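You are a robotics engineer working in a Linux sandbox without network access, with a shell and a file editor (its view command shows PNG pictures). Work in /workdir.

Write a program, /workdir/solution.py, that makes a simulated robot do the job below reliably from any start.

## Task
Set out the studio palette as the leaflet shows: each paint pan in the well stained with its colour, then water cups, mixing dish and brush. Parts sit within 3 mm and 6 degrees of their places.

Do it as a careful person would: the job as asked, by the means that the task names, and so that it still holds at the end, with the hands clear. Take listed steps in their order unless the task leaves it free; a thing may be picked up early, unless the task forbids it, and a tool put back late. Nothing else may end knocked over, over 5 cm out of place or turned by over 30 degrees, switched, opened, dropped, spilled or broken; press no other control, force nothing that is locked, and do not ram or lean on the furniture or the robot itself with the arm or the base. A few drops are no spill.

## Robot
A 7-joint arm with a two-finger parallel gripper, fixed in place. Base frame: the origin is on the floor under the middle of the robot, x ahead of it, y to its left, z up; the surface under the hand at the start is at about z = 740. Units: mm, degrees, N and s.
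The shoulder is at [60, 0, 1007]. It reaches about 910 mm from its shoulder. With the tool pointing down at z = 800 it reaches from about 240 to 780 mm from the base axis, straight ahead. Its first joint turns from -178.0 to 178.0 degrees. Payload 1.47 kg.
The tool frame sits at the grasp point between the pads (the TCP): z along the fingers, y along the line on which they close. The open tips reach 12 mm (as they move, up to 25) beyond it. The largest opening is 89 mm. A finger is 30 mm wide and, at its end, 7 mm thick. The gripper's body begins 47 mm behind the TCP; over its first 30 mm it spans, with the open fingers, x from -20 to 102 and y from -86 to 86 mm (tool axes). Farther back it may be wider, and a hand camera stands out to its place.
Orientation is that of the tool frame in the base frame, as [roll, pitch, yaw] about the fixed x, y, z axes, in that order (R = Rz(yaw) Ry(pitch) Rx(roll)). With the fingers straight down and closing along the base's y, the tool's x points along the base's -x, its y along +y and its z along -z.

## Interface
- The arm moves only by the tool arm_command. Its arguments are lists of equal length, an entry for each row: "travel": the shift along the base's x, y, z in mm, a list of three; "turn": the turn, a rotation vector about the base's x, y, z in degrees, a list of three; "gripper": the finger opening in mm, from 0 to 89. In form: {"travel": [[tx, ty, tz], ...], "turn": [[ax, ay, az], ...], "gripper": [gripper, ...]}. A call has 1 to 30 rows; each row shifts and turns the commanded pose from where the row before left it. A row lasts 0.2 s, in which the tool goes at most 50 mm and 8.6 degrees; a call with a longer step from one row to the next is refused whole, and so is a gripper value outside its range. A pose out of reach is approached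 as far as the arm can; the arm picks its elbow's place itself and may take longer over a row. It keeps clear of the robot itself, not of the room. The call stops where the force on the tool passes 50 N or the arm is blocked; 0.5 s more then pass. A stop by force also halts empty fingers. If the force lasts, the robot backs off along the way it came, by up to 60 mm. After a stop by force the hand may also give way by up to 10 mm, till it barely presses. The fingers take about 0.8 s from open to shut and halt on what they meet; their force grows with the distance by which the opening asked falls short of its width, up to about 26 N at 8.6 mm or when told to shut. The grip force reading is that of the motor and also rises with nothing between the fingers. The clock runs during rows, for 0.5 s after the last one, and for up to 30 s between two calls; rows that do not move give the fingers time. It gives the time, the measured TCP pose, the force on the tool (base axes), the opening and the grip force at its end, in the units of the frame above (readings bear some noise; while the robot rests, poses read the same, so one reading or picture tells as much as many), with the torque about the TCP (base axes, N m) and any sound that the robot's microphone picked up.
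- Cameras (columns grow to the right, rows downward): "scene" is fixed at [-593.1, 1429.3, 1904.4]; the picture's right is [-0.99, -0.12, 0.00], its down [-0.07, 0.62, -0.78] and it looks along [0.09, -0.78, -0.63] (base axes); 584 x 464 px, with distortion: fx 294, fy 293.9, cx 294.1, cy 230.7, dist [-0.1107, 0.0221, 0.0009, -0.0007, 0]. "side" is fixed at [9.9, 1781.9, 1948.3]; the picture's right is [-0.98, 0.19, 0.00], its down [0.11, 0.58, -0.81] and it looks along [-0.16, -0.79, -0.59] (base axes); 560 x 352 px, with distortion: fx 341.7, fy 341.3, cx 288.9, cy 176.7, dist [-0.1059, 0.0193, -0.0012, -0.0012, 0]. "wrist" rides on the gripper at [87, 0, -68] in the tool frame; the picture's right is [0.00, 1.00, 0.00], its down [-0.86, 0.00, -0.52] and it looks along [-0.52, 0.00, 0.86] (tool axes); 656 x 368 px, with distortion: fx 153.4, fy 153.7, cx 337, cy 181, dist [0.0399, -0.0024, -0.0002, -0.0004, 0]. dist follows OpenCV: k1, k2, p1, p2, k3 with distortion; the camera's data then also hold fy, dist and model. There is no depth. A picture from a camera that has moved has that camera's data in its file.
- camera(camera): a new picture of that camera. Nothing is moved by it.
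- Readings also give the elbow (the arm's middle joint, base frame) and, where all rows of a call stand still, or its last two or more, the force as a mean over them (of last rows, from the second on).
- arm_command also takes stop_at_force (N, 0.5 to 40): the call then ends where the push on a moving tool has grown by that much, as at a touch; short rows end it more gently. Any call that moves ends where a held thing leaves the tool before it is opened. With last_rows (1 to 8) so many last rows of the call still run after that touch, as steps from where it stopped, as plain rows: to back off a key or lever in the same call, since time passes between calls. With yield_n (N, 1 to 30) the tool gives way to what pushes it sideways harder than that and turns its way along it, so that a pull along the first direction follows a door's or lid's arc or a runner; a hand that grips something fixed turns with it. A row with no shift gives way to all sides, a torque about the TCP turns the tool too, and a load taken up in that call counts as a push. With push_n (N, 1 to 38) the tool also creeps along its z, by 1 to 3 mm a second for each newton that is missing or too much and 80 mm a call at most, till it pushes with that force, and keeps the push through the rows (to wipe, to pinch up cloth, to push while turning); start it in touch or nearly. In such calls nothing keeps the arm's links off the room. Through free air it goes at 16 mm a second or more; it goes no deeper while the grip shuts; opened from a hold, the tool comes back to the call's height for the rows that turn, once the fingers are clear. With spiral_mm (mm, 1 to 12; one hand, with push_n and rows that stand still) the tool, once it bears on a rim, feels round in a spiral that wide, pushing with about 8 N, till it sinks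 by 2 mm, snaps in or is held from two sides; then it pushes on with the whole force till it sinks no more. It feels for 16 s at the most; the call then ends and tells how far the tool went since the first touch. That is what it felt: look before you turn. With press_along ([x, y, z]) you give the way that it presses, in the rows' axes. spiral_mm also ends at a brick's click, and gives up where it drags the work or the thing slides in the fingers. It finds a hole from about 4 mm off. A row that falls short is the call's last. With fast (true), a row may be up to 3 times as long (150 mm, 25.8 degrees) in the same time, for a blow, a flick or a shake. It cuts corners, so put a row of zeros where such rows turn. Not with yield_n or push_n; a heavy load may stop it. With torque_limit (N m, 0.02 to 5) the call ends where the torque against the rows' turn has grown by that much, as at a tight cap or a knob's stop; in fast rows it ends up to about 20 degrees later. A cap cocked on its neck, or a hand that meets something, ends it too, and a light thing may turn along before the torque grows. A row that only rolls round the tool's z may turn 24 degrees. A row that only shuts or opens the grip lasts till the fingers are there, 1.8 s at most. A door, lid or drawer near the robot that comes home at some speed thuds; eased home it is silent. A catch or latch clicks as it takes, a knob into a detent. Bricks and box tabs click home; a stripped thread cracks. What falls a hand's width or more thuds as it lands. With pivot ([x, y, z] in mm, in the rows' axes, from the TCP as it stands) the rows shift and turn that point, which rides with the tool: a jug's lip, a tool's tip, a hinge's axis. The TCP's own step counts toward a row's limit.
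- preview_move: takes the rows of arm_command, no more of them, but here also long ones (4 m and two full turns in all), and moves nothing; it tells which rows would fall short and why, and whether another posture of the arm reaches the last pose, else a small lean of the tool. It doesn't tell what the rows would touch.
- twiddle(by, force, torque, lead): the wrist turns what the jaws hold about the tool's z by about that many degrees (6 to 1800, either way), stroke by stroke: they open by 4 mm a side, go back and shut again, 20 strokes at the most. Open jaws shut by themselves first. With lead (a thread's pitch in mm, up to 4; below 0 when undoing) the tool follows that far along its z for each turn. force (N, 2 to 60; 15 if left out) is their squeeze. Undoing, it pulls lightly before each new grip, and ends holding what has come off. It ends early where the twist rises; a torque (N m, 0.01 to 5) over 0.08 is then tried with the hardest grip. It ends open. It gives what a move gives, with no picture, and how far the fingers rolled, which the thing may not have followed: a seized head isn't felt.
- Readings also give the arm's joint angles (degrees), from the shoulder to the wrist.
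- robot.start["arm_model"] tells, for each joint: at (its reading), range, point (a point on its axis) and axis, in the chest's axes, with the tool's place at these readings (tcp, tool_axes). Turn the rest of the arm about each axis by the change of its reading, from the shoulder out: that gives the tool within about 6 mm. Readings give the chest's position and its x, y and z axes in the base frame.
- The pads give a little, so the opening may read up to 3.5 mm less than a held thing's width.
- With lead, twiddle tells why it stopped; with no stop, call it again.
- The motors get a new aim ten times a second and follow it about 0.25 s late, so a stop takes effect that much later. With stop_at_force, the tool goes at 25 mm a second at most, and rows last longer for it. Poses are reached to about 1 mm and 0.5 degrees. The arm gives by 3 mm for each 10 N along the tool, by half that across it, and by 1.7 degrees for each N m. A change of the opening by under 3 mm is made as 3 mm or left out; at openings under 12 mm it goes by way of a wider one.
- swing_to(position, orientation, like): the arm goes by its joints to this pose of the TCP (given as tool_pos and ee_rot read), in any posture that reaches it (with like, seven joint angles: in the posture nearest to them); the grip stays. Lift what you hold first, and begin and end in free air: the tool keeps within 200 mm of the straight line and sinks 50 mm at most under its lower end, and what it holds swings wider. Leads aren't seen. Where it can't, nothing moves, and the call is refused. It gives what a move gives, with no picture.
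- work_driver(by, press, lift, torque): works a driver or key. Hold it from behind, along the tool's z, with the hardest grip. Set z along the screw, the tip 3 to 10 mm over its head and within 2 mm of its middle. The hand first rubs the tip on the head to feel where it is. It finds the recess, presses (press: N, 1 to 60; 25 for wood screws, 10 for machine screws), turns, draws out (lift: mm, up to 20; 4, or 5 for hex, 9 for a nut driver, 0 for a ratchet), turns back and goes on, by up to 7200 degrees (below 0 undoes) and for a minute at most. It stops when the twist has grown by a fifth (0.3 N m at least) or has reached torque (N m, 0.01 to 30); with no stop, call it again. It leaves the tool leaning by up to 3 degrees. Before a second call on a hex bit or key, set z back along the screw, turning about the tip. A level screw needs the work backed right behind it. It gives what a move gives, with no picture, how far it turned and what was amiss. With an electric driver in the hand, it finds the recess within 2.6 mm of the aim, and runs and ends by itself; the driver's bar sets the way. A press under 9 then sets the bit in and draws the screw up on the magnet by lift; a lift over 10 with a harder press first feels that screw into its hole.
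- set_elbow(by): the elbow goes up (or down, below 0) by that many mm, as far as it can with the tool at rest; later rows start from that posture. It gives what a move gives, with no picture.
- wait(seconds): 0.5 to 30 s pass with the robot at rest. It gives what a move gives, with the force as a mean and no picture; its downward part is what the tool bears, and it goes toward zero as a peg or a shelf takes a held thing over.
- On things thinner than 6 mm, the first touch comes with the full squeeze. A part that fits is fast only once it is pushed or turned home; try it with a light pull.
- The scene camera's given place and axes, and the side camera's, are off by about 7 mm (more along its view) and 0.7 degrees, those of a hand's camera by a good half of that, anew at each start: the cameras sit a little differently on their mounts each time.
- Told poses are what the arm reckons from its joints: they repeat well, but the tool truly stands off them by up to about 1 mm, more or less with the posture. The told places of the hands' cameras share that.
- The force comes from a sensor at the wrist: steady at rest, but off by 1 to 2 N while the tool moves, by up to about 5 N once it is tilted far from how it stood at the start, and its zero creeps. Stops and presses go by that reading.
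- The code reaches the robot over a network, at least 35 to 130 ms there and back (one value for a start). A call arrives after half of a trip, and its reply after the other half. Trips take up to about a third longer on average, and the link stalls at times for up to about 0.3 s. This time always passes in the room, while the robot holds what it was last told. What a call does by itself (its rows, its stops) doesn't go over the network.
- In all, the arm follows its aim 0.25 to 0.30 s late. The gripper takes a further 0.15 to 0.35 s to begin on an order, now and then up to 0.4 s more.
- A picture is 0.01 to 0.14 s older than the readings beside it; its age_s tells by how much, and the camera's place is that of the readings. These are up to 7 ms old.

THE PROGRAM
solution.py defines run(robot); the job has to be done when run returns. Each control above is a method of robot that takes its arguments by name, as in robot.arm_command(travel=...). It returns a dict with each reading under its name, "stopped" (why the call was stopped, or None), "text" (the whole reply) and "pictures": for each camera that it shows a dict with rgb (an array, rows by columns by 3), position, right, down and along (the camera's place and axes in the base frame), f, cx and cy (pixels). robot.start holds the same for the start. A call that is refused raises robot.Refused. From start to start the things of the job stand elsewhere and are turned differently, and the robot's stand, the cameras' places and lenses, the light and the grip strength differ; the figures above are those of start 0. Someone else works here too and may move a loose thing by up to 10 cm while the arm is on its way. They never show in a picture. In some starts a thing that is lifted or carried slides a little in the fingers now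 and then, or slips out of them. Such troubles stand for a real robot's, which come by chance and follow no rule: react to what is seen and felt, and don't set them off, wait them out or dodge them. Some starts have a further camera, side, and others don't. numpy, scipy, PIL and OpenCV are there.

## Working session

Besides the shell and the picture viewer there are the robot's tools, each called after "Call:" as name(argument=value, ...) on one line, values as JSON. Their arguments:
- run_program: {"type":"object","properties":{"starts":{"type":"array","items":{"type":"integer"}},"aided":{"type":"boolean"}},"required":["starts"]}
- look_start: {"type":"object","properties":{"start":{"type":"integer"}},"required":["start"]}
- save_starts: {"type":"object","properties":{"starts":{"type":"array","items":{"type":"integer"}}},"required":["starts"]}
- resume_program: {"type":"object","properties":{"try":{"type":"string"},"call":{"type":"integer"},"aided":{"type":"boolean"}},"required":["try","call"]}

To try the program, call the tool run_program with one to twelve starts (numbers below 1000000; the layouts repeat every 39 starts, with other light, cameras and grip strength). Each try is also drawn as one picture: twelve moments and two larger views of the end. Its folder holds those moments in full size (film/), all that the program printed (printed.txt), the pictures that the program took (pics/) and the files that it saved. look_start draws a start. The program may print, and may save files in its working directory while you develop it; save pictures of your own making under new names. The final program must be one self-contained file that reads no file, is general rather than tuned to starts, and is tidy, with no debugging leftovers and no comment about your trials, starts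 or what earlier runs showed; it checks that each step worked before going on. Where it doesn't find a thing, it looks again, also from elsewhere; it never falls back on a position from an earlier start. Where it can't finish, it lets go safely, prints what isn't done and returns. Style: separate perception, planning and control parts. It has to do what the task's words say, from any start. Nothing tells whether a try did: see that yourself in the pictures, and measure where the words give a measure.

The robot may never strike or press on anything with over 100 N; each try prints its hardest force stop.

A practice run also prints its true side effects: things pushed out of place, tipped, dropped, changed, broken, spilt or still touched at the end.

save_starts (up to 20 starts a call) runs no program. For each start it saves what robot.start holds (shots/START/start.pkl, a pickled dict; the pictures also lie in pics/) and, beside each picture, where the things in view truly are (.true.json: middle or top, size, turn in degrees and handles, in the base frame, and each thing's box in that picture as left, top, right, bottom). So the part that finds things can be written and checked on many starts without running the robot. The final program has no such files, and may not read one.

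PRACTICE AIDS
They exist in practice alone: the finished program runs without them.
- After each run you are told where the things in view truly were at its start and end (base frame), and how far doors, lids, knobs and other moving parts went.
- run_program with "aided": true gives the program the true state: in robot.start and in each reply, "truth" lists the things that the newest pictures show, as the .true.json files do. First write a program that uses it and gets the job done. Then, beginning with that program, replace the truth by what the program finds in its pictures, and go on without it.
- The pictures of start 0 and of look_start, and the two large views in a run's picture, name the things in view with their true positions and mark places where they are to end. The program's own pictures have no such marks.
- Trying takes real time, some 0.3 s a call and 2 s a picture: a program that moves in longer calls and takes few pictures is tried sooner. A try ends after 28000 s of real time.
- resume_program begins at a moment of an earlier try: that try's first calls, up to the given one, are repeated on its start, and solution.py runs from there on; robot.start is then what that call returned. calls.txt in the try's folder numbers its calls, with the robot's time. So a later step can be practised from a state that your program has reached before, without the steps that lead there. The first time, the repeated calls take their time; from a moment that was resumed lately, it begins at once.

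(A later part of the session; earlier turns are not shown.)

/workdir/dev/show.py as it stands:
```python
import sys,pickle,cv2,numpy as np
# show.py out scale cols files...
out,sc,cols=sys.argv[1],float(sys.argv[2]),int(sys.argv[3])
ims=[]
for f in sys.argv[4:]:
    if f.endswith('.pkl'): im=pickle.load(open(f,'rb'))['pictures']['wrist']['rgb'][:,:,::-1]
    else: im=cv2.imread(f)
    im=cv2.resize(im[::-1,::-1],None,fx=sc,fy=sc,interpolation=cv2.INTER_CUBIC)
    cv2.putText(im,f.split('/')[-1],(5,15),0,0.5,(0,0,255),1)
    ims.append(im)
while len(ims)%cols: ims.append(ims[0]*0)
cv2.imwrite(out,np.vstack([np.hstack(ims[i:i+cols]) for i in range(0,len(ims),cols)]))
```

```bash
cd /workdir; cat > dev/base.py <<'E'
import numpy as np, cv2, time, pickle
from scipy.spatial.transform import Rotation as Rot
def rpy(r): return Rot.from_euler('xyz', r, degrees=True).as_matrix()
def rotv(v): return cv2.Rodrigues(np.asarray(v,float))[0]
def hand(h, t=0):
    h,t=np.radians([h,t]); f=np.array([np.cos(h),np.sin(h),0]); u=np.array([0,0,1.])
    x=np.cos(t)*f+np.sin(t)*u; z=np.sin(t)*f-np.cos(t)*u
    return np.stack([x,np.cross(z,x),z],1)
class Kin:
    def __init__(s,st):
        m=st['arm_model']; s.q0=np.radians(m['at']); c=np.array(st['chest position'])
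        s.P=np.array(m['point'])+c; s.A=np.array(m['axis']); s.A/=np.linalg.norm(s.A,axis=1)[:,None]
        s.tcp=np.array(m['tcp'])+c; s.R=rpy(st['ee_rot']); s.rng=np.radians(m['range'])
    def fk(s,q):
        R=np.eye(3); t=np.zeros(3); P=[];A=[]
        for j in range(7):
            P.append(R@s.P[j]+t); A.append(R@s.A[j])
            r=rotv(s.A[j]*(q[j]-s.q0[j])); t=R@(s.P[j]-r@s.P[j])+t; R=R@r
        p=R@s.tcp+t; A=np.array(A)
        return p,R@s.R,np.vstack([np.cross(A,p-np.array(P)).T/300,A.T])
    def ik(s,p,R):
        az=np.arctan2(p[1],p[0]-60); h=np.arctan2(R[1,1],R[0,1])+np.pi/2
        q=np.array([az,0.3,0,1.6,0,1.2,-((h-az+np.pi)%(2*np.pi)-np.pi)])
        for i in range(60):
            pp,RR,J=s.fk(q); e=np.r_[(p-pp)/300,cv2.Rodrigues(R@RR.T)[0].ravel()]
            J[:,2]=0
            d=J.T@np.linalg.solve(J@J.T+1e-3*np.eye(6),e); q=q+d*min(1,.4/max(np.abs(d).max(),1e-9))
            if np.abs(e).max()<1e-4: return np.degrees(q)
class A:
    def __init__(s, robot):
        s.r=robot; s.sync(robot.start); s.g=89; s.k=Kin(robot.start); s.log={}
    def sync(s,r): s.last=r; s.p=np.array(r['tool_pos'],float); s.R=rpy(r['ee_rot'])
    def rows(s,p,R,g,step=45):
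        d=p-s.p; rv=Rot.from_matrix(R@s.R.T).as_rotvec(degrees=True)
        n=int(max(1,np.ceil(np.linalg.norm(d)/step),np.ceil(np.linalg.norm(rv)/8)))
        return dict(travel=[(d/n).tolist()]*n,turn=[(rv/n).tolist()]*n,gripper=[g]*n)
    def go(s,p=None,R=None,g=None,step=45,quiet=False,**k):
        p=s.p if p is None else np.array(p,float); R=s.R if R is None else R; g=s.g if g is None else g
        t=time.time()
        r=s.r.arm_command(**s.rows(p,R,g,step),**k)
        s.p,s.R,s.g=p,R,g; s.last=r
        if not quiet: print('go',np.round(p,1),'err',np.round(r['tool_pos']-p,1),np.round(Rot.from_matrix(rpy(r['ee_rot'])@R.T).as_rotvec(degrees=True),1),r['stopped'],r['contact_force'],r['width'],r['gripper_force'],r['joint angles'],round(time.time()-t,2))
        if r['stopped'] or np.linalg.norm(r['tool_pos']-p)>4: print(r['text']); s.sync(r)
        return r
    def swing(s,p,R):
        p=np.array(p,float); q=s.k.ik(p,R); t=time.time()
        r=s.r.swing_to(position=p.tolist(),orientation=Rot.from_matrix(R).as_euler('xyz',degrees=True).tolist(),like=q.tolist())
        s.last=r; s.p,s.R=p,R
        print('swing',np.round(q),r['joint angles'],np.round(r['tool_pos']-p,1),r['stopped'],round(time.time()-t,2)); return r
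    def cam(s,name,c='wrist'):
        r=s.r.camera(camera=c)
        d=dict(r['pictures'][c]); d.update(tool_pos=s.last['tool_pos'],ee_rot=s.last['ee_rot'],width=s.last['width'],truth=r.get('truth'),q=s.last['joint angles'])
        pickle.dump(d,open(name+'.pkl','wb'))
        return d
    def look(s,target,dist,h,t):
        R=hand(h,t); al=R@np.array([-.5176,0,.8556]); c=np.array(target,float)-al*dist
        return c-R@np.array([87,0,-68.]),R
E
sed -i "s/pickle.load(open(f,'rb'))\['pictures'\]\['wrist'\]\['rgb'\]/pickle.load(open(f,'rb'))['rgb']/; s/im\[::-1,::-1\]/np.ascontiguousarray(im)/" dev/show.py
cat dev/base.py > solution.py; cat >> solution.py <<'E'
def run(robot):
    a=A(robot)
    p,R=a.look([440,150,765],300,0,31)
    r=robot.preview_move(**a.rows(p,R,89)); print(r)
    r=a.swing(p,R); print(r['text']); a.cam('p00')
    n=1
    for tg,d,h,t in [([440,150,765],200,0,31),([440,150,765],170,60,31),([440,150,765],170,110,20),([440,150,765],170,0,0),([440,150,765],170,-70,31),([440,150,765],170,-100,10),
                     ([380,80,765],130,0,25),([380,220,765],130,0,25),([490,220,765],130,0,25),([490,80,765],130,0,25),([360,150,765],125,0,0),([350,150,765],125,90,0),([600,150,765],125,0,20),([600,150,765],125,-80,0)]:
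        a.go(*a.look(tg,d,h,t)); a.cam('p%02d'%n); n+=1
    a.go([479,430,850],hand(0,10)); a.cam('dish0')
    a.go([479,430,850],hand(97,10)); a.cam('dish1')
    a.go([330,320,850],hand(0))
    for g in (89,70,50,38,26,14,0):
        a.go([330,330,790],g=g); a.go(); 
        r=a.go([330,330,745],step=5,stop_at_force=3)
        r=robot.wait(seconds=0.5); print('W',r['width'],r['tool_pos'],r['contact_force'])
        a.go(a.p+[0,0,10])
    a.go([330,330,850],g=89)
    for d in (0.3,0.3,0.3,0.3,-0.3,-0.3,-0.3,-0.3,-0.3): a.go(a.p+[d,d,0])
    a.go([600,100,950],hand(0,30))
    r=robot.preview_move(**a.rows(np.array([900,100,800.]),hand(0),89)); print(r)
E
```

```text
(no output)
```

Call:
run_program(starts=[0], aided=true)

```text
start 0: the program ran to its end; ended at 93 s after 83 calls; force stops 0; side effects: none; picture: runs/005_start0/film.png
truly, at the start (base frame, mm): green paint pan middle [374.0, -117.0, 759.0], turned -11.0 degrees; teal paint pan middle [345.0, -197.0, 759.0], turned 137.0 degrees; blue paint pan middle [510.0, -211.0, 759.0], turned -123.0 degrees; black paint pan middle [295.0, 426.0, 759.0], turned 88.0 degrees; grey paint pan middle [404.0, -221.0, 759.0], turned -17.0 degrees; brown paint pan middle [286.0, 508.0, 756.0], turned 143.0 degrees; purple paint pan middle [259.0, 143.0, 757.0], turned 129.0 degrees; pink paint pan middle [586.0, 335.0, 759.0], turned 26.0 degrees; red paint pan middle [607.0, -137.0, 759.0], turned 146.0 degrees; orange paint pan middle [269.0, -60.0, 759.0], turned -141.0 degrees; gold paint pan middle [516.0, -160.0, 759.0], turned -90.0 degrees; yellow paint pan middle [369.0, 493.0, 759.0], turned -86.0 degrees; beige paint pan middle [390.0, 397.0, 759.0], turned -99.0 degrees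; white paint pan middle [465.0, -75.0, 759.0], turned -81.0 degrees; mixing dish middle [479.0, 430.0, 766.0], turned -83.0 degrees; small water cup middle [569.0, -72.0, 768.0], turned 162.0 degrees
truly, at the end (base frame, mm): green paint pan middle [374.0, -117.0, 759.0], turned -11.0 degrees; teal paint pan middle [345.0, -197.0, 759.0], turned 137.0 degrees; blue paint pan middle [510.0, -211.0, 759.0], turned -123.0 degrees; black paint pan middle [295.0, 426.0, 759.0], turned 88.0 degrees; grey paint pan middle [404.0, -221.0, 759.0], turned -17.0 degrees; brown paint pan middle [286.0, 508.0, 756.0], turned 143.0 degrees; purple paint pan middle [259.0, 143.0, 757.0], turned 129.0 degrees; pink paint pan middle [586.0, 335.0, 759.0], turned 26.0 degrees; red paint pan middle [607.0, -137.0, 759.0], turned 146.0 degrees; orange paint pan middle [269.0, -60.0, 759.0], turned -141.0 degrees; gold paint pan middle [516.0, -160.0, 759.0], turned -90.0 degrees; yellow paint pan middle [369.0, 493.0, 759.0], turned -87.0 degrees; beige paint pan middle [390.0, 397.0, 759.0], turned -99.0 degrees; white paint pan middle [465.0, -75.0, 759.0], turned -81.0 degrees; mixing dish middle [479.0, 430.0, 766.0], turned -83.0 degrees; small water cup middle [569.0, -72.0, 768.0], turned 162.0 degrees
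s end (1 is at the shoulder); short by 16.0 mm and 1.0 degrees; no clear posture reaches the last pose from here)', 'truth': [{'name': 'green paint pan', 'centre': [374.0, -117.0, 759.0], 'size': [26.0, 38.0, 16.0], 'yaw': -11.0, 'tilt': 0, 'foot_top_z': [751.0, 767.0]}, {'name': 'teal paint pan', 'centre': [345.0, -197.0, 759.0], 'size': [26.0, 38.0, 16.0], 'yaw': 137.0, 'tilt': 0, 'foot_top_z': [751.0, 767.0]}, {'name': 'blue paint pan', 'centre': [510.0, -211.0, 759.0], 'size': [26.0, 38.0, 16.0], 'yaw': -123.0, 'tilt': 0, 'foot_top_z': [751.0, 767.0]}, {'name': 'black paint pan', 'centre': [295.0, 426.0, 759.0], 'size': [26.0, 38.0, 16.0], 'yaw': 88.0, 'tilt': 0, 'foot_top_z': [751.0, 767.0]}, {'name': 'brown paint pan', 'centre': [286.0, 508.0, 756.0], 'size': [26.0, 38.0, 16.0], 'yaw': 143.0, 'tilt': 26, 'foot_top_z': [739.0, 773.0]}, {'name': 'purple paint pan', 'centre': [259.0, 143.0, 757.0], 'size': [26.0, 38.0, 16.0], 'yaw': 129.0, 'tilt': 29, 'foot_top_z': [739.0, 775.0]}, {'name': 'pink paint pan', 'centre': [586.0, 335.0, 759.0], 'size': [26.0, 38.0, 16.0], 'yaw': 26.0, 'tilt': 0, 'foot_top_z': [751.0, 767.0]}, {'name': 'red paint pan', 'centre': [607.0, -137.0, 759.0], 'size': [26.0, 38.0, 16.0], 'yaw': 146.0, 'tilt': 0, 'foot_top_z': [751.0, 767.0]}, {'name': 'orange paint pan', 'centre': [269.0, -60.0, 759.0], 'size': [26.0, 38.0, 16.0], 'yaw': -141.0, 'tilt': 0, 'foot_top_z': [751.0, 767.0]}, {'name': 'gold paint pan', 'centre': [516.0, -160.0, 759.0], 'size': [26.0, 38.0, 16.0], 'yaw': -90.0, 'tilt': 0, 'foot_top_z': [751.0, 767.0]}, {'name': 'yellow paint pan', 'centre': [369.0, 493.0, 759.0], 'size': [26.0, 38.0, 16.0], 'yaw': -87.0, 'tilt': 0, 'foot_top_z': [751.0, 767.0]}, {'name': 'beige paint pan', 'centre': [390.0, 397.0, 759.0], 'size': [26.0,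 38.0, 16.0], 'yaw': -99.0, 'tilt': 0, 'foot_top_z': [751.0, 767.0]}, {'name': 'white paint pan', 'centre': [465.0, -75.0, 759.0], 'size': [26.0, 38.0, 16.0], 'yaw': -81.0, 'tilt': 0, 'foot_top_z': [751.0, 767.0]}, {'name': 'mixing dish', 'centre': [479.0, 430.0, 766.0], 'size': [116.0, 80.0, 30.0], 'yaw': -83.0, 'tilt': 0, 'foot_top_z': [751.0, 781.0], 'handles': [[479.0, 430.0, 774.0]]}, {'name': 'small water cup', 'centre': [569.0, -72.0, 768.0], 'size': [38.0, 38.0, 34.0], 'yaw': 162.0, 'tilt': 0, 'foot_top_z': [751.0, 785.0]}, {'name': 'small water cup', 'centre': [609.0, -8.0, 768.0], 'size': [38.0, 38.0, 34.0], 'yaw': -171.0, 'tilt': 0, 'foot_top_z': [751.0, 785.0]}], 'pictures': {}}
```

```bash
cd /workdir; R=runs/005_start0; grep -v -E "^(chest|elbow|wrist_t|gripper_f|time|ee_rot|joint|width|contact)" $R/printed.txt | sed "s/'truth'.*//" | cut -c1-420; python3 dev/show.py view/a.png 1 3 $R/p00.pkl $R/p01.pkl $R/p02.pkl $R/p07.pkl $R/p11.pkl $R/p12.pkl $R/p13.pkl $R/dish0.pkl $R/dish1.pkl
```

```text
{'stopped': None, 'text': 'every row is in reach', 'every row is in reach': '', 
swing [ 28. -37.   0. 160. -28.  32.  49.] [28.5, -36.8, -0.1, 160.5, -28.3, 31.6, 49.5] [-0.7  0.2 -0.5] None 2.34
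tool_pos: [400.6, 150.2, 961.4]
go [401.  150.  861.9] err [ 0.5 -0.2 -0.1] [-0.1  0.  -0.2] None [0.1, 0.6, 1.3] 88.8 0.0 [6.5, -20.2, 15.4, 165.4, -49.8, 8.0, 70.3] 1.11
go [420.5 116.2 831.9] err [-0.4 -0.1  0.2] [0.  0.3 0.3] None [0.3, 1.4, -1.6] 88.8 0.0 [81.9, -40.8, -89.4, 159.6, -50.9, 15.0, -22.8] 1.62
go [448.7 126.  838.1] err [-0.5 -0.4  0.2] [0.1 0.2 0.1] None [0.7, 0.3, -1.7] 88.8 0.1 [104.1, -55.6, -91.4, 134.9, -44.4, 56.2, -67.1] 1.52
go [441.  150.  842.5] err [-0.7  0.3  1.3] [-0.1 -0.2 -0.1] None [-0.3, 0.8, 0.1] 88.8 0.2 [110.5, -10.3, -88.9, 139.3, -15.8, 41.9, 33.6] 2.34
go [426.6 186.7 831.9] err [-1.2  0.2 -0.4] [ 0.2  0.1 -0.2] None [-1.1, -0.7, 1.7] 88.8 0.1 [103.6, 20.9, -64.9, 132.8, -13.4, 49.2, 118.5] 1.84
go [442.2 162.3 841.4] err [-0.7  0.7 -0.3] [ 0.1  0.1 -0. ] None [-0.6, -0.3, 0.2] 88.8 0.1 [92.7, 11.9, -66.9, 133.0, 4.0, 48.3, 122.9] 1.38
go [343.9  80.  795.8] err [-2.1  0.4 -0.3] [-0.1 -0.1 -0. ] None [-0.4, 0.6, 0.7] 88.8 0.1 [65.3, -36.3, -66.2, 172.7, -99.5, 31.5, 89.1] 2.41
go [343.9 220.  795.8] err [-1.3  1.1  0.1] [-0.1 -0.1 -0. ] None [0.1, 0.3, 0.6] 88.8 0.1 [104.0, -11.2, -66.7, 158.1, -79.6, 25.2, 109.7] 1.25
go [453.9 220.  795.8] err [-1.4  1.7 -0. ] [-0.2  0.1 -0.1] None [0.1, 0.5, 0.7] 88.8 0.1 [81.4, 13.3, -52.7, 147.6, -39.3, 3.7, 70.4] 0.8
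go [453.9  80.  795.8] err [-2.3  0.9  0.5] [ 0.  -0.1  0. ] None [-0.1, 0.4, 0.3] 88.8 0.1 [80.1, 9.2, -77.4, 157.2, -57.7, -8.2, 63.8] 1.05
go [337.7 150.  804. ] err [-2.2  1.3 -0.2] [ 0.  -0.2  0. ] None [-0.3, 0.8, -0.3] 88.8 0.1 [91.9, -25.5, -69.2, 157.8, -40.1, 38.8, 57.9] 1.31
go [350.  127.7 804. ] err [-1.5  0.6 -0.2] [ 0.  -0.1  0.1] None [-0.7, 0.6, 0.1] 88.8 0.1 [97.9, -44.8, -80.1, 155.0, -59.5, 53.6, -23.3] 2.2
go [565.7 150.  794. ] err [-0.8  0.3 -0.1] [-0.2 -0.1 -0.4] None [-0.1, 0.7, 1.2] 88.8 0.1 [141.2, -33.9, -124.0, 126.2, -72.7, 31.8, 71.2] 2.09
go [596.1 172.  804. ] err [-0.8  0.8 -0.4] [-0.1  0.3 -0.1] None [0.1, -0.1, -0.1] 88.8 0.0 [154.7, -42.5, -128.8, 103.0, -40.0, 54.9, 123.2] 2.21
go [479. 430. 850.] err [0.5 1.1 1. ] [ 0.   0.1 -0.1] None [-0.1, 0.2, 0.3] 88.8 0.1 [175.4, -56.4, -106.9, 96.5, -67.0, 71.2, 84.8] 2.2
go [479. 430. 850.] err [0.3 0.9 0.5] [ 0.  -0.1 -0.1] None [0.4, 0.3, -0.9] 88.8 0.1 [166.9, -70.6, -95.6, 95.9, -68.4, 73.1, -16.8] 2.92
go [330. 320. 850.] err [-1.2  0.3 -0.2] [-0.1  0.1 -0.5] None [0.2, -0.1, 0.1] 88.8 0.1 [144.3, -47.8, -87.5, 132.9, -55.1, 64.3, 90.5] 2.42
go [330. 330. 790.] err [-0.9  0.3  0.5] [-0.2  0.2 -0.3] None [0.0, 0.4, 0.4] 88.8 0.0 [153.0, -50.1, -99.6, 132.5, -62.7, 58.4, 94.3] 1.1
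go [330. 330. 790.] err [-1.   0.1  0.4] [-0.1  0.1 -0.3] None [0.2, -0.1, -0.3] 88.8 0.0 [152.9, -50.1, -99.5, 132.6, -62.8, 58.2, 94.4] 0.65
go [330. 330. 745.] err [-0.2 -0.2 31. ] [-0.2  0.1 -0.3] stopped in row 5: the force on the tool changed by as much as was asked; the commanded pose now lies on the row's line, as far along as the tool got [0.2, 0.1, 1.3] 88.8 0.1 [154.5, -50.6, -102.4, 132.5, -64.7, 56.7, 95.2] 1.81
tool_pos: [329.8, 329.8, 776.0]
stopped in row 5: the force on the tool changed by as much as was asked; the commanded pose now lies on the row's line, as far along as the tool got
W 88.8 [329.6, 330.6, 775.8] [0.1, -0.2, -0.2]
go [329.8 329.8 786. ] err [-0.7  0.7 -0.2] [ 0.1 -0.  -0. ] None [-0.3, -0.1, -0.3] 88.8 0.1 [153.5, -50.0, -100.5, 132.6, -63.2, 57.5, 94.6] 0.79
go [330. 330. 790.] err [0.1 0.6 0.2] [ 0.1 -0.  -0. ] None [-0.3, -0.1, -0.1] 70.0 0.1 [153.1, -49.8, -99.8, 132.5, -62.6, 57.9, 94.2] 1.42
go [330. 330. 790.] err [0.1 0.6 0.2] [ 0.1 -0.  -0. ] None [-0.1, -0.1, -0.1] 70.0 0.0 [153.1, -49.8, -99.8, 132.5, -62.6, 57.9, 94.1] 0.63
go [330. 330. 745.] err [ 0.2  0.8 24.7] [ 0.2 -0.  -0. ] stopped in row 6: the force on the tool changed by as much as was asked; the commanded pose now lies on the row's line, as far along as the tool got [-0.3, -0.9, 1.7] 70.0 0.3 [155.5, -50.7, -103.8, 132.4, -65.3, 55.8, 95.5] 2.03
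tool_pos: [330.2, 330.8, 769.7]
stopped in row 6: the force on the tool changed by as much as was asked; the commanded pose now lies on the row's line, as far along as the tool got
W 70.0 [330.2, 330.7, 769.8] [0.7, -0.4, 1.5]
go [330.2 330.8 779.7] err [-0.9 -0.3  0. ] [-0.1  0.   0. ] None [-0.1, 0.0, -0.1] 70.0 0.0 [154.3, -50.0, -101.9, 132.6, -63.8, 56.6, 94.8] 1.05
go [330. 330. 790.] err [-0.8 -0.2 -0.4] [-0.1  0.   0. ] None [0.0, 0.2, -0.2] 50.0 0.1 [153.0, -49.3, -99.9, 132.8, -62.3, 57.5, 94.0] 1.46
go [330. 330. 790.] err [-0.8 -0.2 -0.4] [-0.1  0.   0. ] None [-0.3, 0.0, -0.3] 50.0 0.1 [153.0, -49.3, -99.9, 132.8, -62.3, 57.5, 94.0] 0.73
go [330. 330. 745.] err [-1.   0.6 29. ] [ 0.  -0.   0.1] stopped in row 5: the force on the tool changed by as much as was asked; the commanded pose now lies on the row's line, as far along as the tool got [-0.6, 0.4, 0.3] 50.0 0.2 [155.0, -50.0, -103.1, 132.7, -64.5, 55.7, 95.1] 1.94
tool_pos: [329.0, 330.6, 774.0]
stopped in row 5: the force on the tool changed by as much as was asked; the commanded pose now lies on the row's line, as far along as the tool got
W 50.0 [329.1, 330.3, 774.0] [0.0, 0.5, 0.5]
go [329.  330.6 784. ] err [ 0.1 -0.9  0. ] [-0.1  0.  -0.1] None [0.1, 0.1, 0.0] 50.0 0.1 [153.7, -49.3, -101.2, 132.8, -63.0, 56.6, 94.4] 1.05
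go [330. 330. 790.] err [ 0.1 -0.2  0.1] [-0.1  0.  -0.1] None [-0.2, 0.3, -0.1] 38.0 0.0 [153.1, -49.0, -100.1, 132.7, -62.0, 57.2, 93.8] 1.64
go [330. 330. 790.] err [ 0.  -0.2  0.1] [-0.1  0.  -0.1] None [-0.2, 0.1, -0.2] 38.0 0.0 [153.1, -49.0, -100.1, 132.7, -62.0, 57.2, 93.8] 0.66
go [330. 330. 745.] err [-0.1 -0.5 30.5] [-0.1  0.   0. ] stopped in row 5: the force on the tool changed by as much as was asked; the commanded pose now lies on the row's line, as far along as the tool got [-0.3, 0.1, 0.6] 38.0 0.1 [154.7, -49.6, -103.0, 132.7, -63.9, 55.6, 94.7] 1.93
tool_pos: [329.9, 329.5, 775.5]
stopped in row 5: the force on the tool changed by as much as was asked; the commanded pose now lies on the row's line, as far along as the tool got
W 38.0 [330.0, 329.3, 775.5] [-0.4, 0.1, 0.1]
go [329.9 329.5 785.5] err [ 0.4 -0.6  0. ] [-0.   0.  -0.1] None [-0.1, -0.1, 0.0] 38.0 0.0 [153.5, -48.9, -101.0, 132.8, -62.5, 56.5, 93.9] 0.92
go [330. 330. 790.] err [ 0.1  0.3 -0.2] [-0.  -0.1 -0.1] None [-0.3, -0.2, -0.1] 26.0 0.1 [153.2, -48.7, -100.3, 132.7, -61.8, 56.9, 93.7] 1.43
go [330. 330. 790.] err [ 0.1  0.3 -0.2] [-0.   0.  -0.1] None [-0.2, -0.1, 0.1] 26.0 0.1 [153.2, -48.7, -100.3, 132.7, -61.8, 56.9, 93.7] 0.66
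go [330. 330. 745.] err [ 0.   0.5 31.3] [0. 0. 0.] stopped in row 5: the force on the tool changed by as much as was asked; the commanded pose now lies on the row's line, as far along as the tool got [-0.6, -0.3, 0.6] 26.0 0.1 [155.0, -49.3, -103.0, 132.6, -63.6, 55.5, 94.6] 1.76
tool_pos: [330.0, 330.5, 776.3]
stopped in row 5: the force on the tool changed by as much as was asked; the commanded pose now lies on the row's line, as far along as the tool got
W 26.0 [330.0, 330.4, 776.3] [-0.6, 0.0, 0.2]
go [330.  330.5 786.3] err [ 0.6 -0.9 -0.1] [-0.  -0.1 -0.1] None [0.0, 0.0, 0.0] 26.0 0.0 [153.7, -48.6, -101.2, 132.7, -62.2, 56.3, 93.8] 0.83
go [330. 330. 790.] err [ 0.4 -0.5 -0.1] [-0.  -0.1 -0.1] None [-0.1, -0.2, 0.0] 14.0 0.1 [153.3, -48.3, -100.5, 132.7, -61.6, 56.7, 93.5] 1.34
go [330. 330. 790.] err [ 0.4 -0.5 -0.1] [-0.  -0.1 -0.1] None [-0.3, 0.1, 0.0] 14.0 0.1 [153.3, -48.4, -100.5, 132.7, -61.6, 56.7, 93.5] 0.59
go [330. 330. 745.] err [ 0.5  0.3 31.4] [-0.  -0.1 -0.1] stopped in row 5: the force on the tool changed by as much as was asked; the commanded pose now lies on the row's line, as far along as the tool got [-0.5, -0.2, 0.5] 14.0 0.1 [155.0, -49.0, -103.2, 132.6, -63.4, 55.3, 94.4] 1.71
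tool_pos: [330.5, 330.3, 776.4]
stopped in row 5: the force on the tool changed by as much as was asked; the commanded pose now lies on the row's line, as far along as the tool got
W 14.0 [330.6, 330.1, 776.4] [-0.2, 0.1, 0.2]
go [330.5 330.3 786.4] err [-0.3 -1.1 -0.6] [0. 0. 0.] None [0.1, 0.1, 0.1] 14.0 0.1 [153.6, -48.3, -101.3, 132.8, -62.0, 56.1, 93.7] 0.94
go [330. 330. 790.] err [ 0.3 -0.7 -0.5] [0. 0. 0.] None [-0.3, 0.1, -0.3] 0.0 20.8 [153.3, -48.1, -100.6, 132.8, -61.5, 56.4, 93.5] 1.51
go [330. 330. 790.] err [ 0.2 -0.7 -0.5] [0. 0. 0.] None [-0.3, 0.1, -0.4] 0.0 20.8 [153.3, -48.1, -100.6, 132.8, -61.5, 56.4, 93.5] 0.8
go [330. 330. 745.] err [ 0.3 -0.8 30.5] [0. 0. 0.] stopped in row 5: the force on the tool changed by as much as was asked; the commanded pose now lies on the row's line, as far along as the tool got [-0.4, -0.4, 1.0] 0.0 21.0 [155.0, -48.7, -103.4, 132.8, -63.3, 55.0, 94.4] 1.81
tool_pos: [330.3, 329.2, 775.5]
stopped in row 5: the force on the tool changed by as much as was asked; the commanded pose now lies on the row's line, as far along as the tool got
W 0.0 [330.3, 329.2, 775.5] [-0.2, -0.1, 0.2]
go [330.3 329.2 785.5] err [-0.4 -0.1 -0.4] [0. 0. 0.] None [-0.1, 0.0, -0.3] 0.0 20.8 [153.8, -48.0, -101.5, 132.9, -61.9, 55.7, 93.7] 1.07
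go [330. 330. 850.] err [-0.7 -0.2 -0.1] [ 0.4 -0.   0.1] None [0.0, 0.0, 0.1] 88.4 0.1 [146.2, -45.6, -89.0, 131.9, -53.5, 62.4, 89.6] 1.57
go [330.3 330.3 850. ] err [-0.1 -0.5 -0.1] [ 0.4 -0.   0.1] None [-0.1, 0.1, -0.2] 88.4 0.2 [146.4, -45.6, -89.2, 131.7, -53.5, 62.4, 89.4] 0.61
go [330.6 330.6 850. ] err [-0.6 -0.8 -0.1] [ 0.4 -0.   0.1] None [-0.1, 0.0, -0.2] 88.4 0.0 [146.3, -45.6, -89.2, 131.8, -53.5, 62.4, 89.5] 0.6
go [330.9 330.9 850. ] err [-0.7 -0.1 -0.2] [ 0.4 -0.   0.1] None [0.1, -0.2, -0.1] 88.4 0.0 [146.6, -45.6, -89.3, 131.6, -53.5, 62.4, 89.5] 0.61
go [331.2 331.2 850. ] err [-0.  -0.3  0. ] [ 0.4 -0.   0.1] None [-0.2, 0.1, -0.1] 88.4 0.0 [146.7, -45.6, -89.5, 131.5, -53.5, 62.5, 89.4] 0.51
go [330.9 330.9 850. ] err [-0.8 -0.1  0.1] [ 0.4 -0.   0.1] None [0.1, 0.0, 0.4] 88.4 0.1 [146.6, -45.6, -89.3, 131.6, -53.4, 62.4, 89.5] 0.62
go [330.6 330.6 850. ] err [-0.4  0.2  0.1] [ 0.4 -0.   0.1] None [-0.1, 0.1, 0.0] 88.4 0.0 [146.6, -45.6, -89.3, 131.6, -53.4, 62.4, 89.5] 0.82
go [330.3 330.3 850. ] err [-0.1 -0.5  0. ] [ 0.4 -0.   0.1] None [0.0, 0.2, -0.3] 88.4 0.1 [146.3, -45.6, -89.2, 131.8, -53.4, 62.4, 89.4] 0.5
go [330. 330. 850.] err [-1.1 -0.2  0. ] [ 0.4 -0.   0.1] None [0.0, 0.1, -0.1] 88.4 0.1 [146.3, -45.5, -89.1, 131.9, -53.4, 62.3, 89.5] 0.51
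go [329.7 329.7 850. ] err [-0.6  0.1  0. ] [ 0.4 -0.   0.1] None [-0.1, 0.2, 0.1] 88.4 0.2 [146.3, -45.5, -89.1, 131.9, -53.4, 62.3, 89.5] 0.62
go [600. 100. 950.] err [-0.4 -0.2  0.1] [-0.   0.1  0.5] None [0.1, 0.5, 0.4] 88.4 0.1 [108.9, -49.9, -83.1, 124.6, -79.8, 56.0, 61.8] 1.77
{'stopped': None, 'text': 'would fall short: row 6, 7, 8 (row 6: joint 1 at its end (1 is at the shoulder); short by 16.0 mm and 1.0 degrees; no clear posture reaches the last pose from here)', 'would fall short': 'row 6, 7, 8 (row 6: joint 1 at its end (1 is at the shoulder); short by 16.0 mm and 1.0 degrees; no clear posture reaches the last pose from here)', 
```

View /workdir/view/a.png

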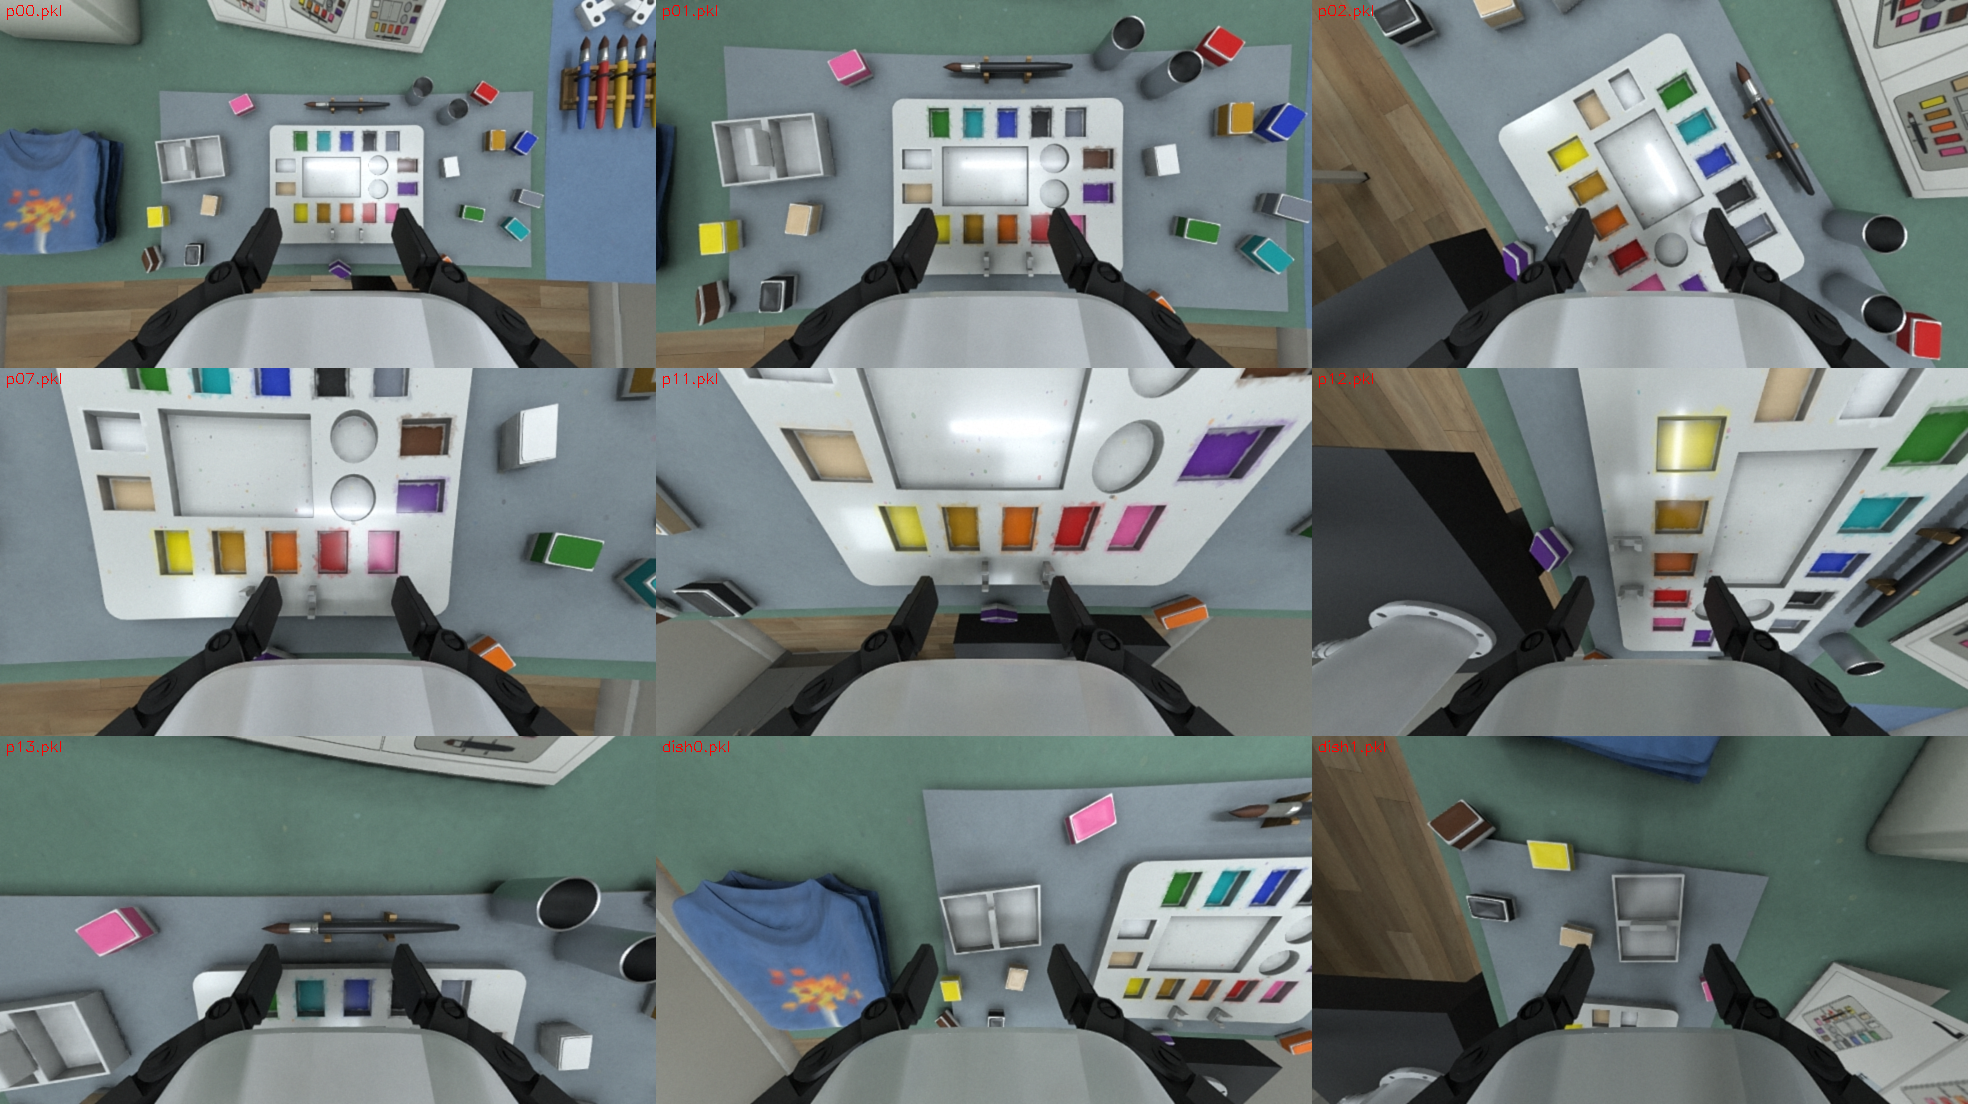

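```bash
cd /workdir; cat > dev/vis.py <<'E'
import numpy as np, cv2, pickle
from base import *
class View:
    def __init__(s,d):
        s.rgb=d['rgb']; s.d=d; s.R0=np.array([d['right'],d['down'],d['along']]).T
        u,_,v=np.linalg.svd(s.R0); s.R0=u@v; s.p0=np.array(d['position'],float); s.set(np.zeros(7))
    def set(s,c):
        s.R=s.R0@rotv(c[3:6]/100); s.p=s.p0+s.R0@c[:3]; s.fs=1+(c[6]/100 if len(c)>6 else 0)
    def proj(s,P):
        d=s.d; X=(P-s.p)@s.R; z=np.maximum(X[...,2],1e-3); x=X[...,0]/z; y=X[...,1]/z; k1,k2,p1,p2,k3=d['dist']
        r=np.minimum(x*x+y*y,12); k=1+k1*r+k2*r*r
        return np.stack([d['cx']+s.fs*d['f']*(x*k+2*p1*x*y+p2*(r+2*x*x)),d['cy']+s.fs*d['fy']*(y*k+p1*(r+2*y*y)+2*p2*x*y)],-1)
    def sample(s,P,interp=cv2.INTER_CUBIC):
        uv=s.proj(P).astype(np.float32); return cv2.remap(s.rgb,uv[...,0],uv[...,1],interp)
def load(f): return View(pickle.load(open(f,'rb')))
def ortho(v,x0,x1,y0,y1,z,res):
    X,Y=np.meshgrid(np.arange(x1,x0,-res),np.arange(y1,y0,-res),indexing='ij')
    return v.sample(np.stack([X,Y,X*0+z],-1))
E
cd dev; python3 - <<'E'
from vis import *
R='../runs/005_start0/'
v=load(R+'p01.pkl')
o=ortho(v,300,640,-30,330,763.5,0.25)[:,:,::-1].copy()
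for x in range(300,640,20): cv2.putText(o,str(x),(0,int((640-x)*4)),0,.4,(0,0,255)); cv2.line(o,(30,int((640-x)*4)),(50,int((640-x)*4)),(0,0,255))
for y in range(-20,330,20): cv2.putText(o,str(y),(int((330-y)*4),10),0,.4,(0,0,255)); cv2.line(o,(int((330-y)*4),10),(int((330-y)*4),30),(0,0,255))
cv2.imwrite('../view/a.png',o)
E
```

```text
(no output)
```

View /workdir/view/a.png

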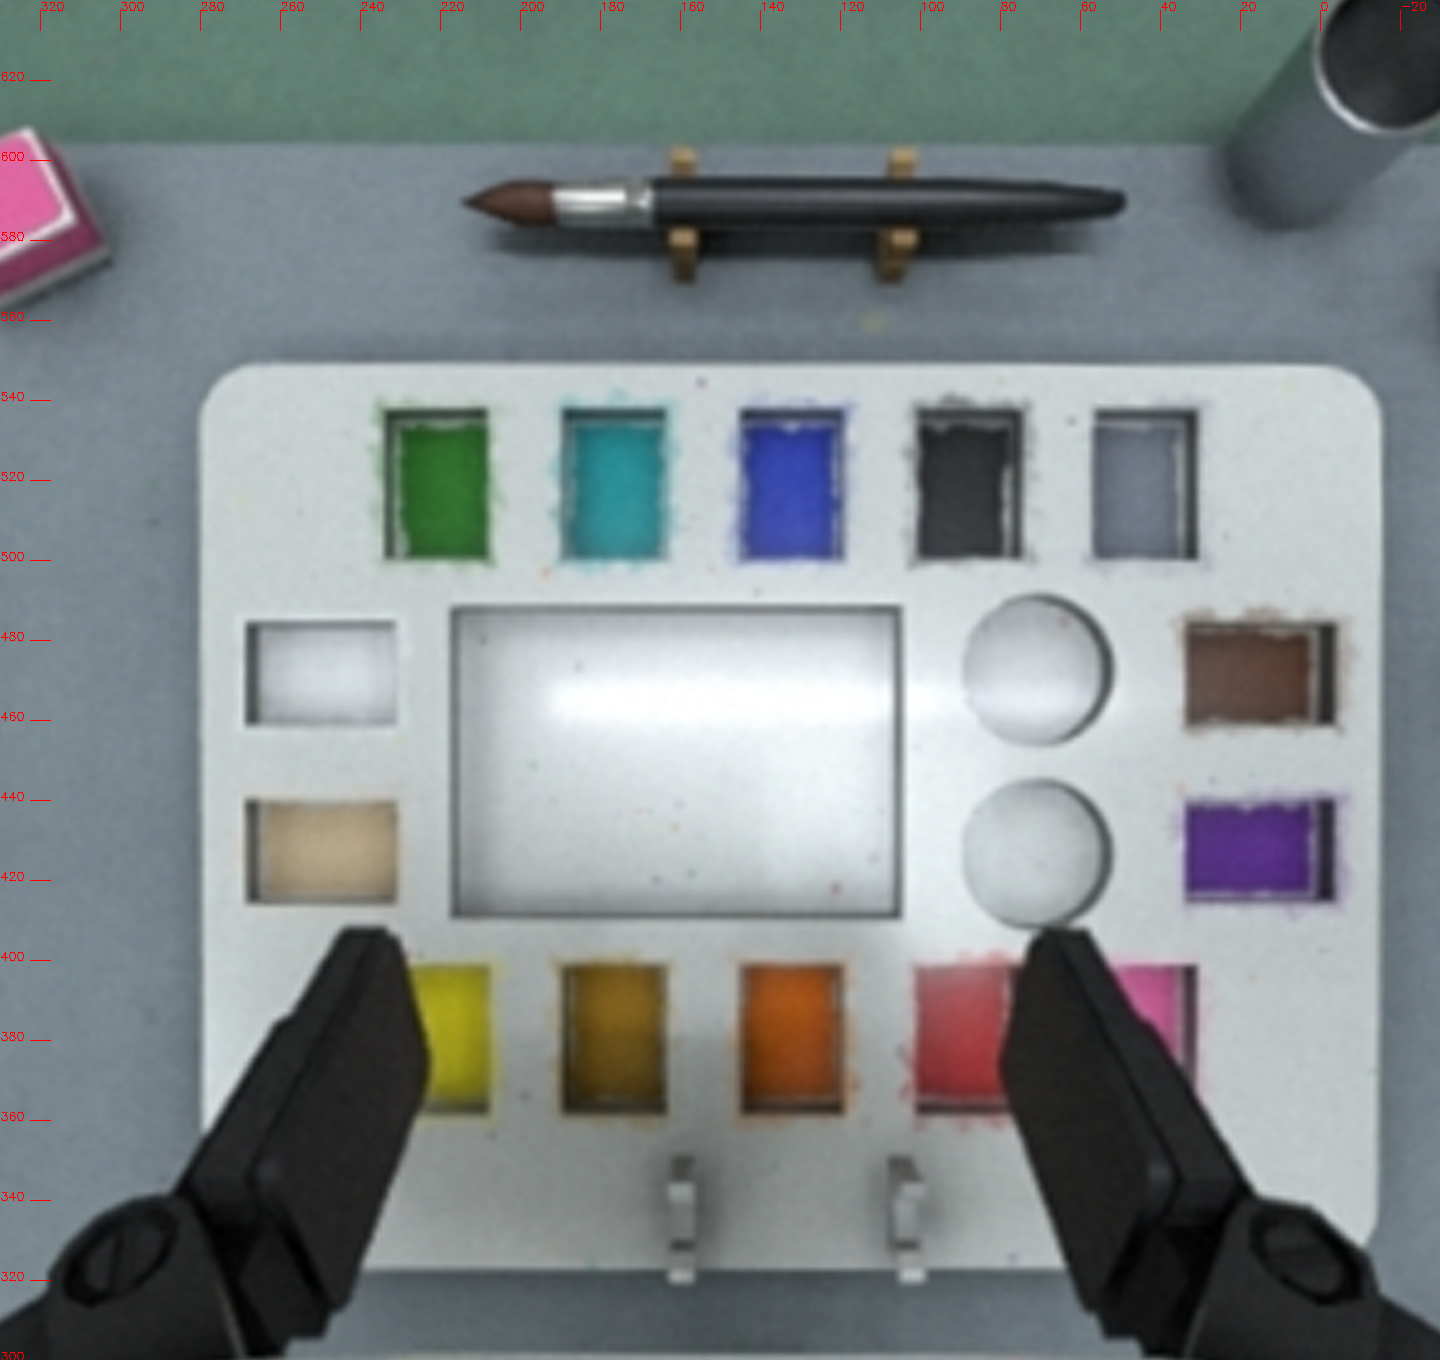

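```bash
cd /workdir/dev; cat > ba.py <<'E'
from vis import *
import sys
from scipy.optimize import least_squares
from scipy.ndimage import map_coordinates, gaussian_filter
R='../runs/005_start0/'
V=[load(R+'p%02d.pkl'%i) for i in range(15)]+[load(R+'dish0.pkl')]
names='a b w l c sv du dw dl cu cv cr ou ob of'.split()
G0=np.array([44.3,69,26,38,117.5,22.2,-28.5,112,78,62,23,19,148,99,127])
def model(G):
    a,b,w,l,c,sv,du,dw,dl,cu,cv,cr,ou,ob,of=G; P=[];N=[]
    def rect(u,v,w,l,nw,nl,sg=1,m=.7):
        for s in(-1,1):
            for t in np.linspace(-m,m,nw): P.append((u+t*w/2,v+s*l/2)); N.append((0,s*sg))
            for t in np.linspace(-m,m,nl): P.append((u+s*w/2,v+t*l/2)); N.append((s*sg,0))
    for i in range(-2,3):
        for s in(-1,1): rect(i*a,s*b,w,l,4,6)
    for s in(-1,1):
        for t in(-1,1): rect(s*c,t*sv,l,w,6,4)
        for t in np.linspace(0,6.28,20,endpoint=False): P.append((cu+cr*np.cos(t),s*cv+cr*np.sin(t))); N.append((np.cos(t),np.sin(t)))
    rect(du,0,dw,dl,18,12,1,.9); rect(0,(ob-of)/2,2*ou,ob+of,30,24,-1,.85)
    return np.c_[P,np.zeros(len(P))],np.c_[N,np.zeros(len(P))]
def world(x):
    P,N=model(x[13:]); Rm=rotv([x[11]/100,x[12]/100,0])@rotv([0,0,np.radians(x[10])]); return P@Rm.T+x[7:10],N@Rm.T
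x=np.r_[np.zeros(7),449.5,132,763.5,-90,0,0,G0]
M=np.zeros((368,656),np.uint8); cv2.fillPoly(M,[np.array([[60,368],[258,200],[288,200],[282,285],[388,285],[385,200],[415,200],[600,368]])],1)
for v in V: v.g=gaussian_filter(v.rgb.astype(float).mean(2),0.5)
def measure(x,VV,rng):
    P,N=world(x); out=[]
    for v in VV:
        v.set(x[:7]); uv=v.proj(P); T=np.cross(N,[0,0,1]); t=v.proj(P+T*.1)-uv; n=np.c_[-t[:,1],t[:,0]]; n/=np.linalg.norm(n,axis=1)[:,None]+1e-9
        n*=np.sign(((v.proj(P+N*.1)-uv)*n).sum(1))[:,None]
        ok=(uv[:,0]>8)&(uv[:,0]<648)&(uv[:,1]>8)&(uv[:,1]<360); ok[ok]&=M[uv[ok,1].astype(int),uv[ok,0].astype(int)]==0
        s=np.arange(-rng,rng+.01,.25); q=uv[:,None]+n[:,None]*s[None,:,None]
        f=lambda q:map_coordinates(v.g,[q[...,1],q[...,0]],order=3,mode='nearest')
        g=f(q+n[:,None]*.5)-f(q-n[:,None]*.5); k=g.argmax(1); ok&=(k>0)&(k<len(s)-1)&(g.max(1)>8)
        i=np.nonzero(ok)[0]; k=k[i]; a,b,c=g[i,k-1],g[i,k],g[i,k+1]; o=s[k]+.25*.5*(a-c)/(a-2*b+c)
        out.append((i,uv[i]+n[i]*o[:,None],n[i]))
    return out
def res(y,free,VV,ms):
    z=x.copy(); z[free]=y; P,N=world(z); r=[]
    for v,(i,q,n) in zip(VV,ms): v.set(z[:7]); r.append(((v.proj(P[i])-q)*n).sum(1))
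    return np.concatenate(r+[z[:3]/20,z[3:7]/2])
allg=list(range(13,28))
for VV,free,rng in [(V[1:2],[7,8,10]+allg,2),(V[:2],[0,1,2,7,8,9,10]+allg,3),(V[:2]+V[4:5],[0,1,2,3,4,7,8,9,10]+allg,4)]+[(V[:7],[0,1,2,3,4,5,7,8,9,10]+allg,r) for r in (6,5,4,3)]+[(V,[0,1,2,3,4,5,7,8,9,10]+allg,r) for r in (4,3,2,2)]+[(V,list(range(28)),2)]*2:
    ms=measure(x,VV,rng); s=least_squares(res,x[free],args=(free,VV,ms),loss='cauchy',f_scale=.4); x[free]=s.x
    if len(VV)>10: print(np.round(x[:13],2),np.round(np.median(np.abs(s.fun)),3),len(s.fun))
print(dict(zip(names,np.round(x[13:],2).tolist())))
P,N=world(x)
for v,(i,q,n) in zip(V,ms):
    v.set(x[:7]); r=((v.proj(P[i])-q)*n).sum(1)
    def f(d): return ((v.proj(P[i]+d)-q)*n).sum(1)
    s=least_squares(f,np.zeros(3),loss='cauchy',f_scale=.4); print(len(i),round(np.median(abs(r)),2),np.round(s.x,2),round(np.median(abs(s.fun)),2))
np.save('ba0.npy',x)
E
time python3 ba.py
```

```text
[ 2.2700e+00  6.1860e+01 -1.0290e+01 -7.3000e-01  4.9000e-01 -5.5200e+00
  0.0000e+00  3.8746e+02  1.2851e+02  7.6643e+02 -8.6800e+01  0.0000e+00
  0.0000e+00] 0.383 1985
[ 1.5900e+00  6.1350e+01 -1.0020e+01 -8.5000e-01  4.4000e-01 -4.2700e+00
  0.0000e+00  3.8735e+02  1.2936e+02  7.6726e+02 -8.7550e+01  0.0000e+00
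  0.0000e+00] 0.342 1942
[ 1.2700e+00  6.1000e+01 -9.6500e+00 -8.8000e-01  4.6000e-01 -3.8500e+00
  0.0000e+00  3.8752e+02  1.2958e+02  7.6720e+02 -8.7790e+01  0.0000e+00
  0.0000e+00] 0.294 1752
[ 1.1600e+00  6.1040e+01 -9.7000e+00 -8.2000e-01  4.4000e-01 -3.6100e+00
  0.0000e+00  3.8756e+02  1.2971e+02  7.6730e+02 -8.7930e+01  0.0000e+00
  0.0000e+00] 0.295 1754
[ 1.1800e+00  6.1130e+01 -9.3800e+00 -7.8000e-01  3.8000e-01 -3.4300e+00
 -2.3000e-01  3.8758e+02  1.2981e+02  7.6749e+02 -8.8050e+01  8.0000e-02
  1.9000e-01] 0.304 1760
[ 1.2600e+00  6.1230e+01 -9.1000e+00 -7.3000e-01  3.0000e-01 -3.2200e+00
 -4.9000e-01  3.8758e+02  1.2989e+02  7.6774e+02 -8.8180e+01  1.7000e-01
  2.6000e-01] 0.3 1778
{'a': 45.76, 'b': 71.49, 'w': 27.21, 'l': 38.94, 'c': 120.92, 'sv': 23.55, 'du': -29.06, 'dw': 117.52, 'dl': 82.45, 'cu': 62.85, 'cv': 24.03, 'cr': 20.06, 'ou': 151.84, 'ob': 102.47, 'of': 131.48}
449 0.18 [-0.02 -0.01  0.99] 0.17
405 0.22 [-0.05  0.12 -0.37] 0.19
34 0.68 [ 0.01 -0.67  0.53] 0.57
37 0.62 [-1.01  0.08 -0.4 ] 0.3
67 0.52 [-0.37  0.5  -1.35] 0.58
32 0.66 [-1.09 -1.03 -0.75] 0.41
25 0.41 [-1.29  0.7  -0.93] 0.17
174 0.65 [-1.45  0.7   2.36] 0.34
114 0.41 [0.59 1.01 1.48] 0.34
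116 0.7 [ 0.89 -0.3   0.87] 0.26
118 0.2 [ 0.05  0.06 -0.16] 0.21
34 0.28 [-0.12  0.2  -0.59] 0.14
33 0.88 [-0.22 -1.68 -1.1 ] 0.11
13 1.42 [17.62 -9.62 29.19] 0.05
30 0.57 [0.08 0.07 0.63] 0.57
90 0.85 [1.66 4.81 2.77] 0.52
real	0m13.068s
user	0m22.390s
sys	0m0.216s
```

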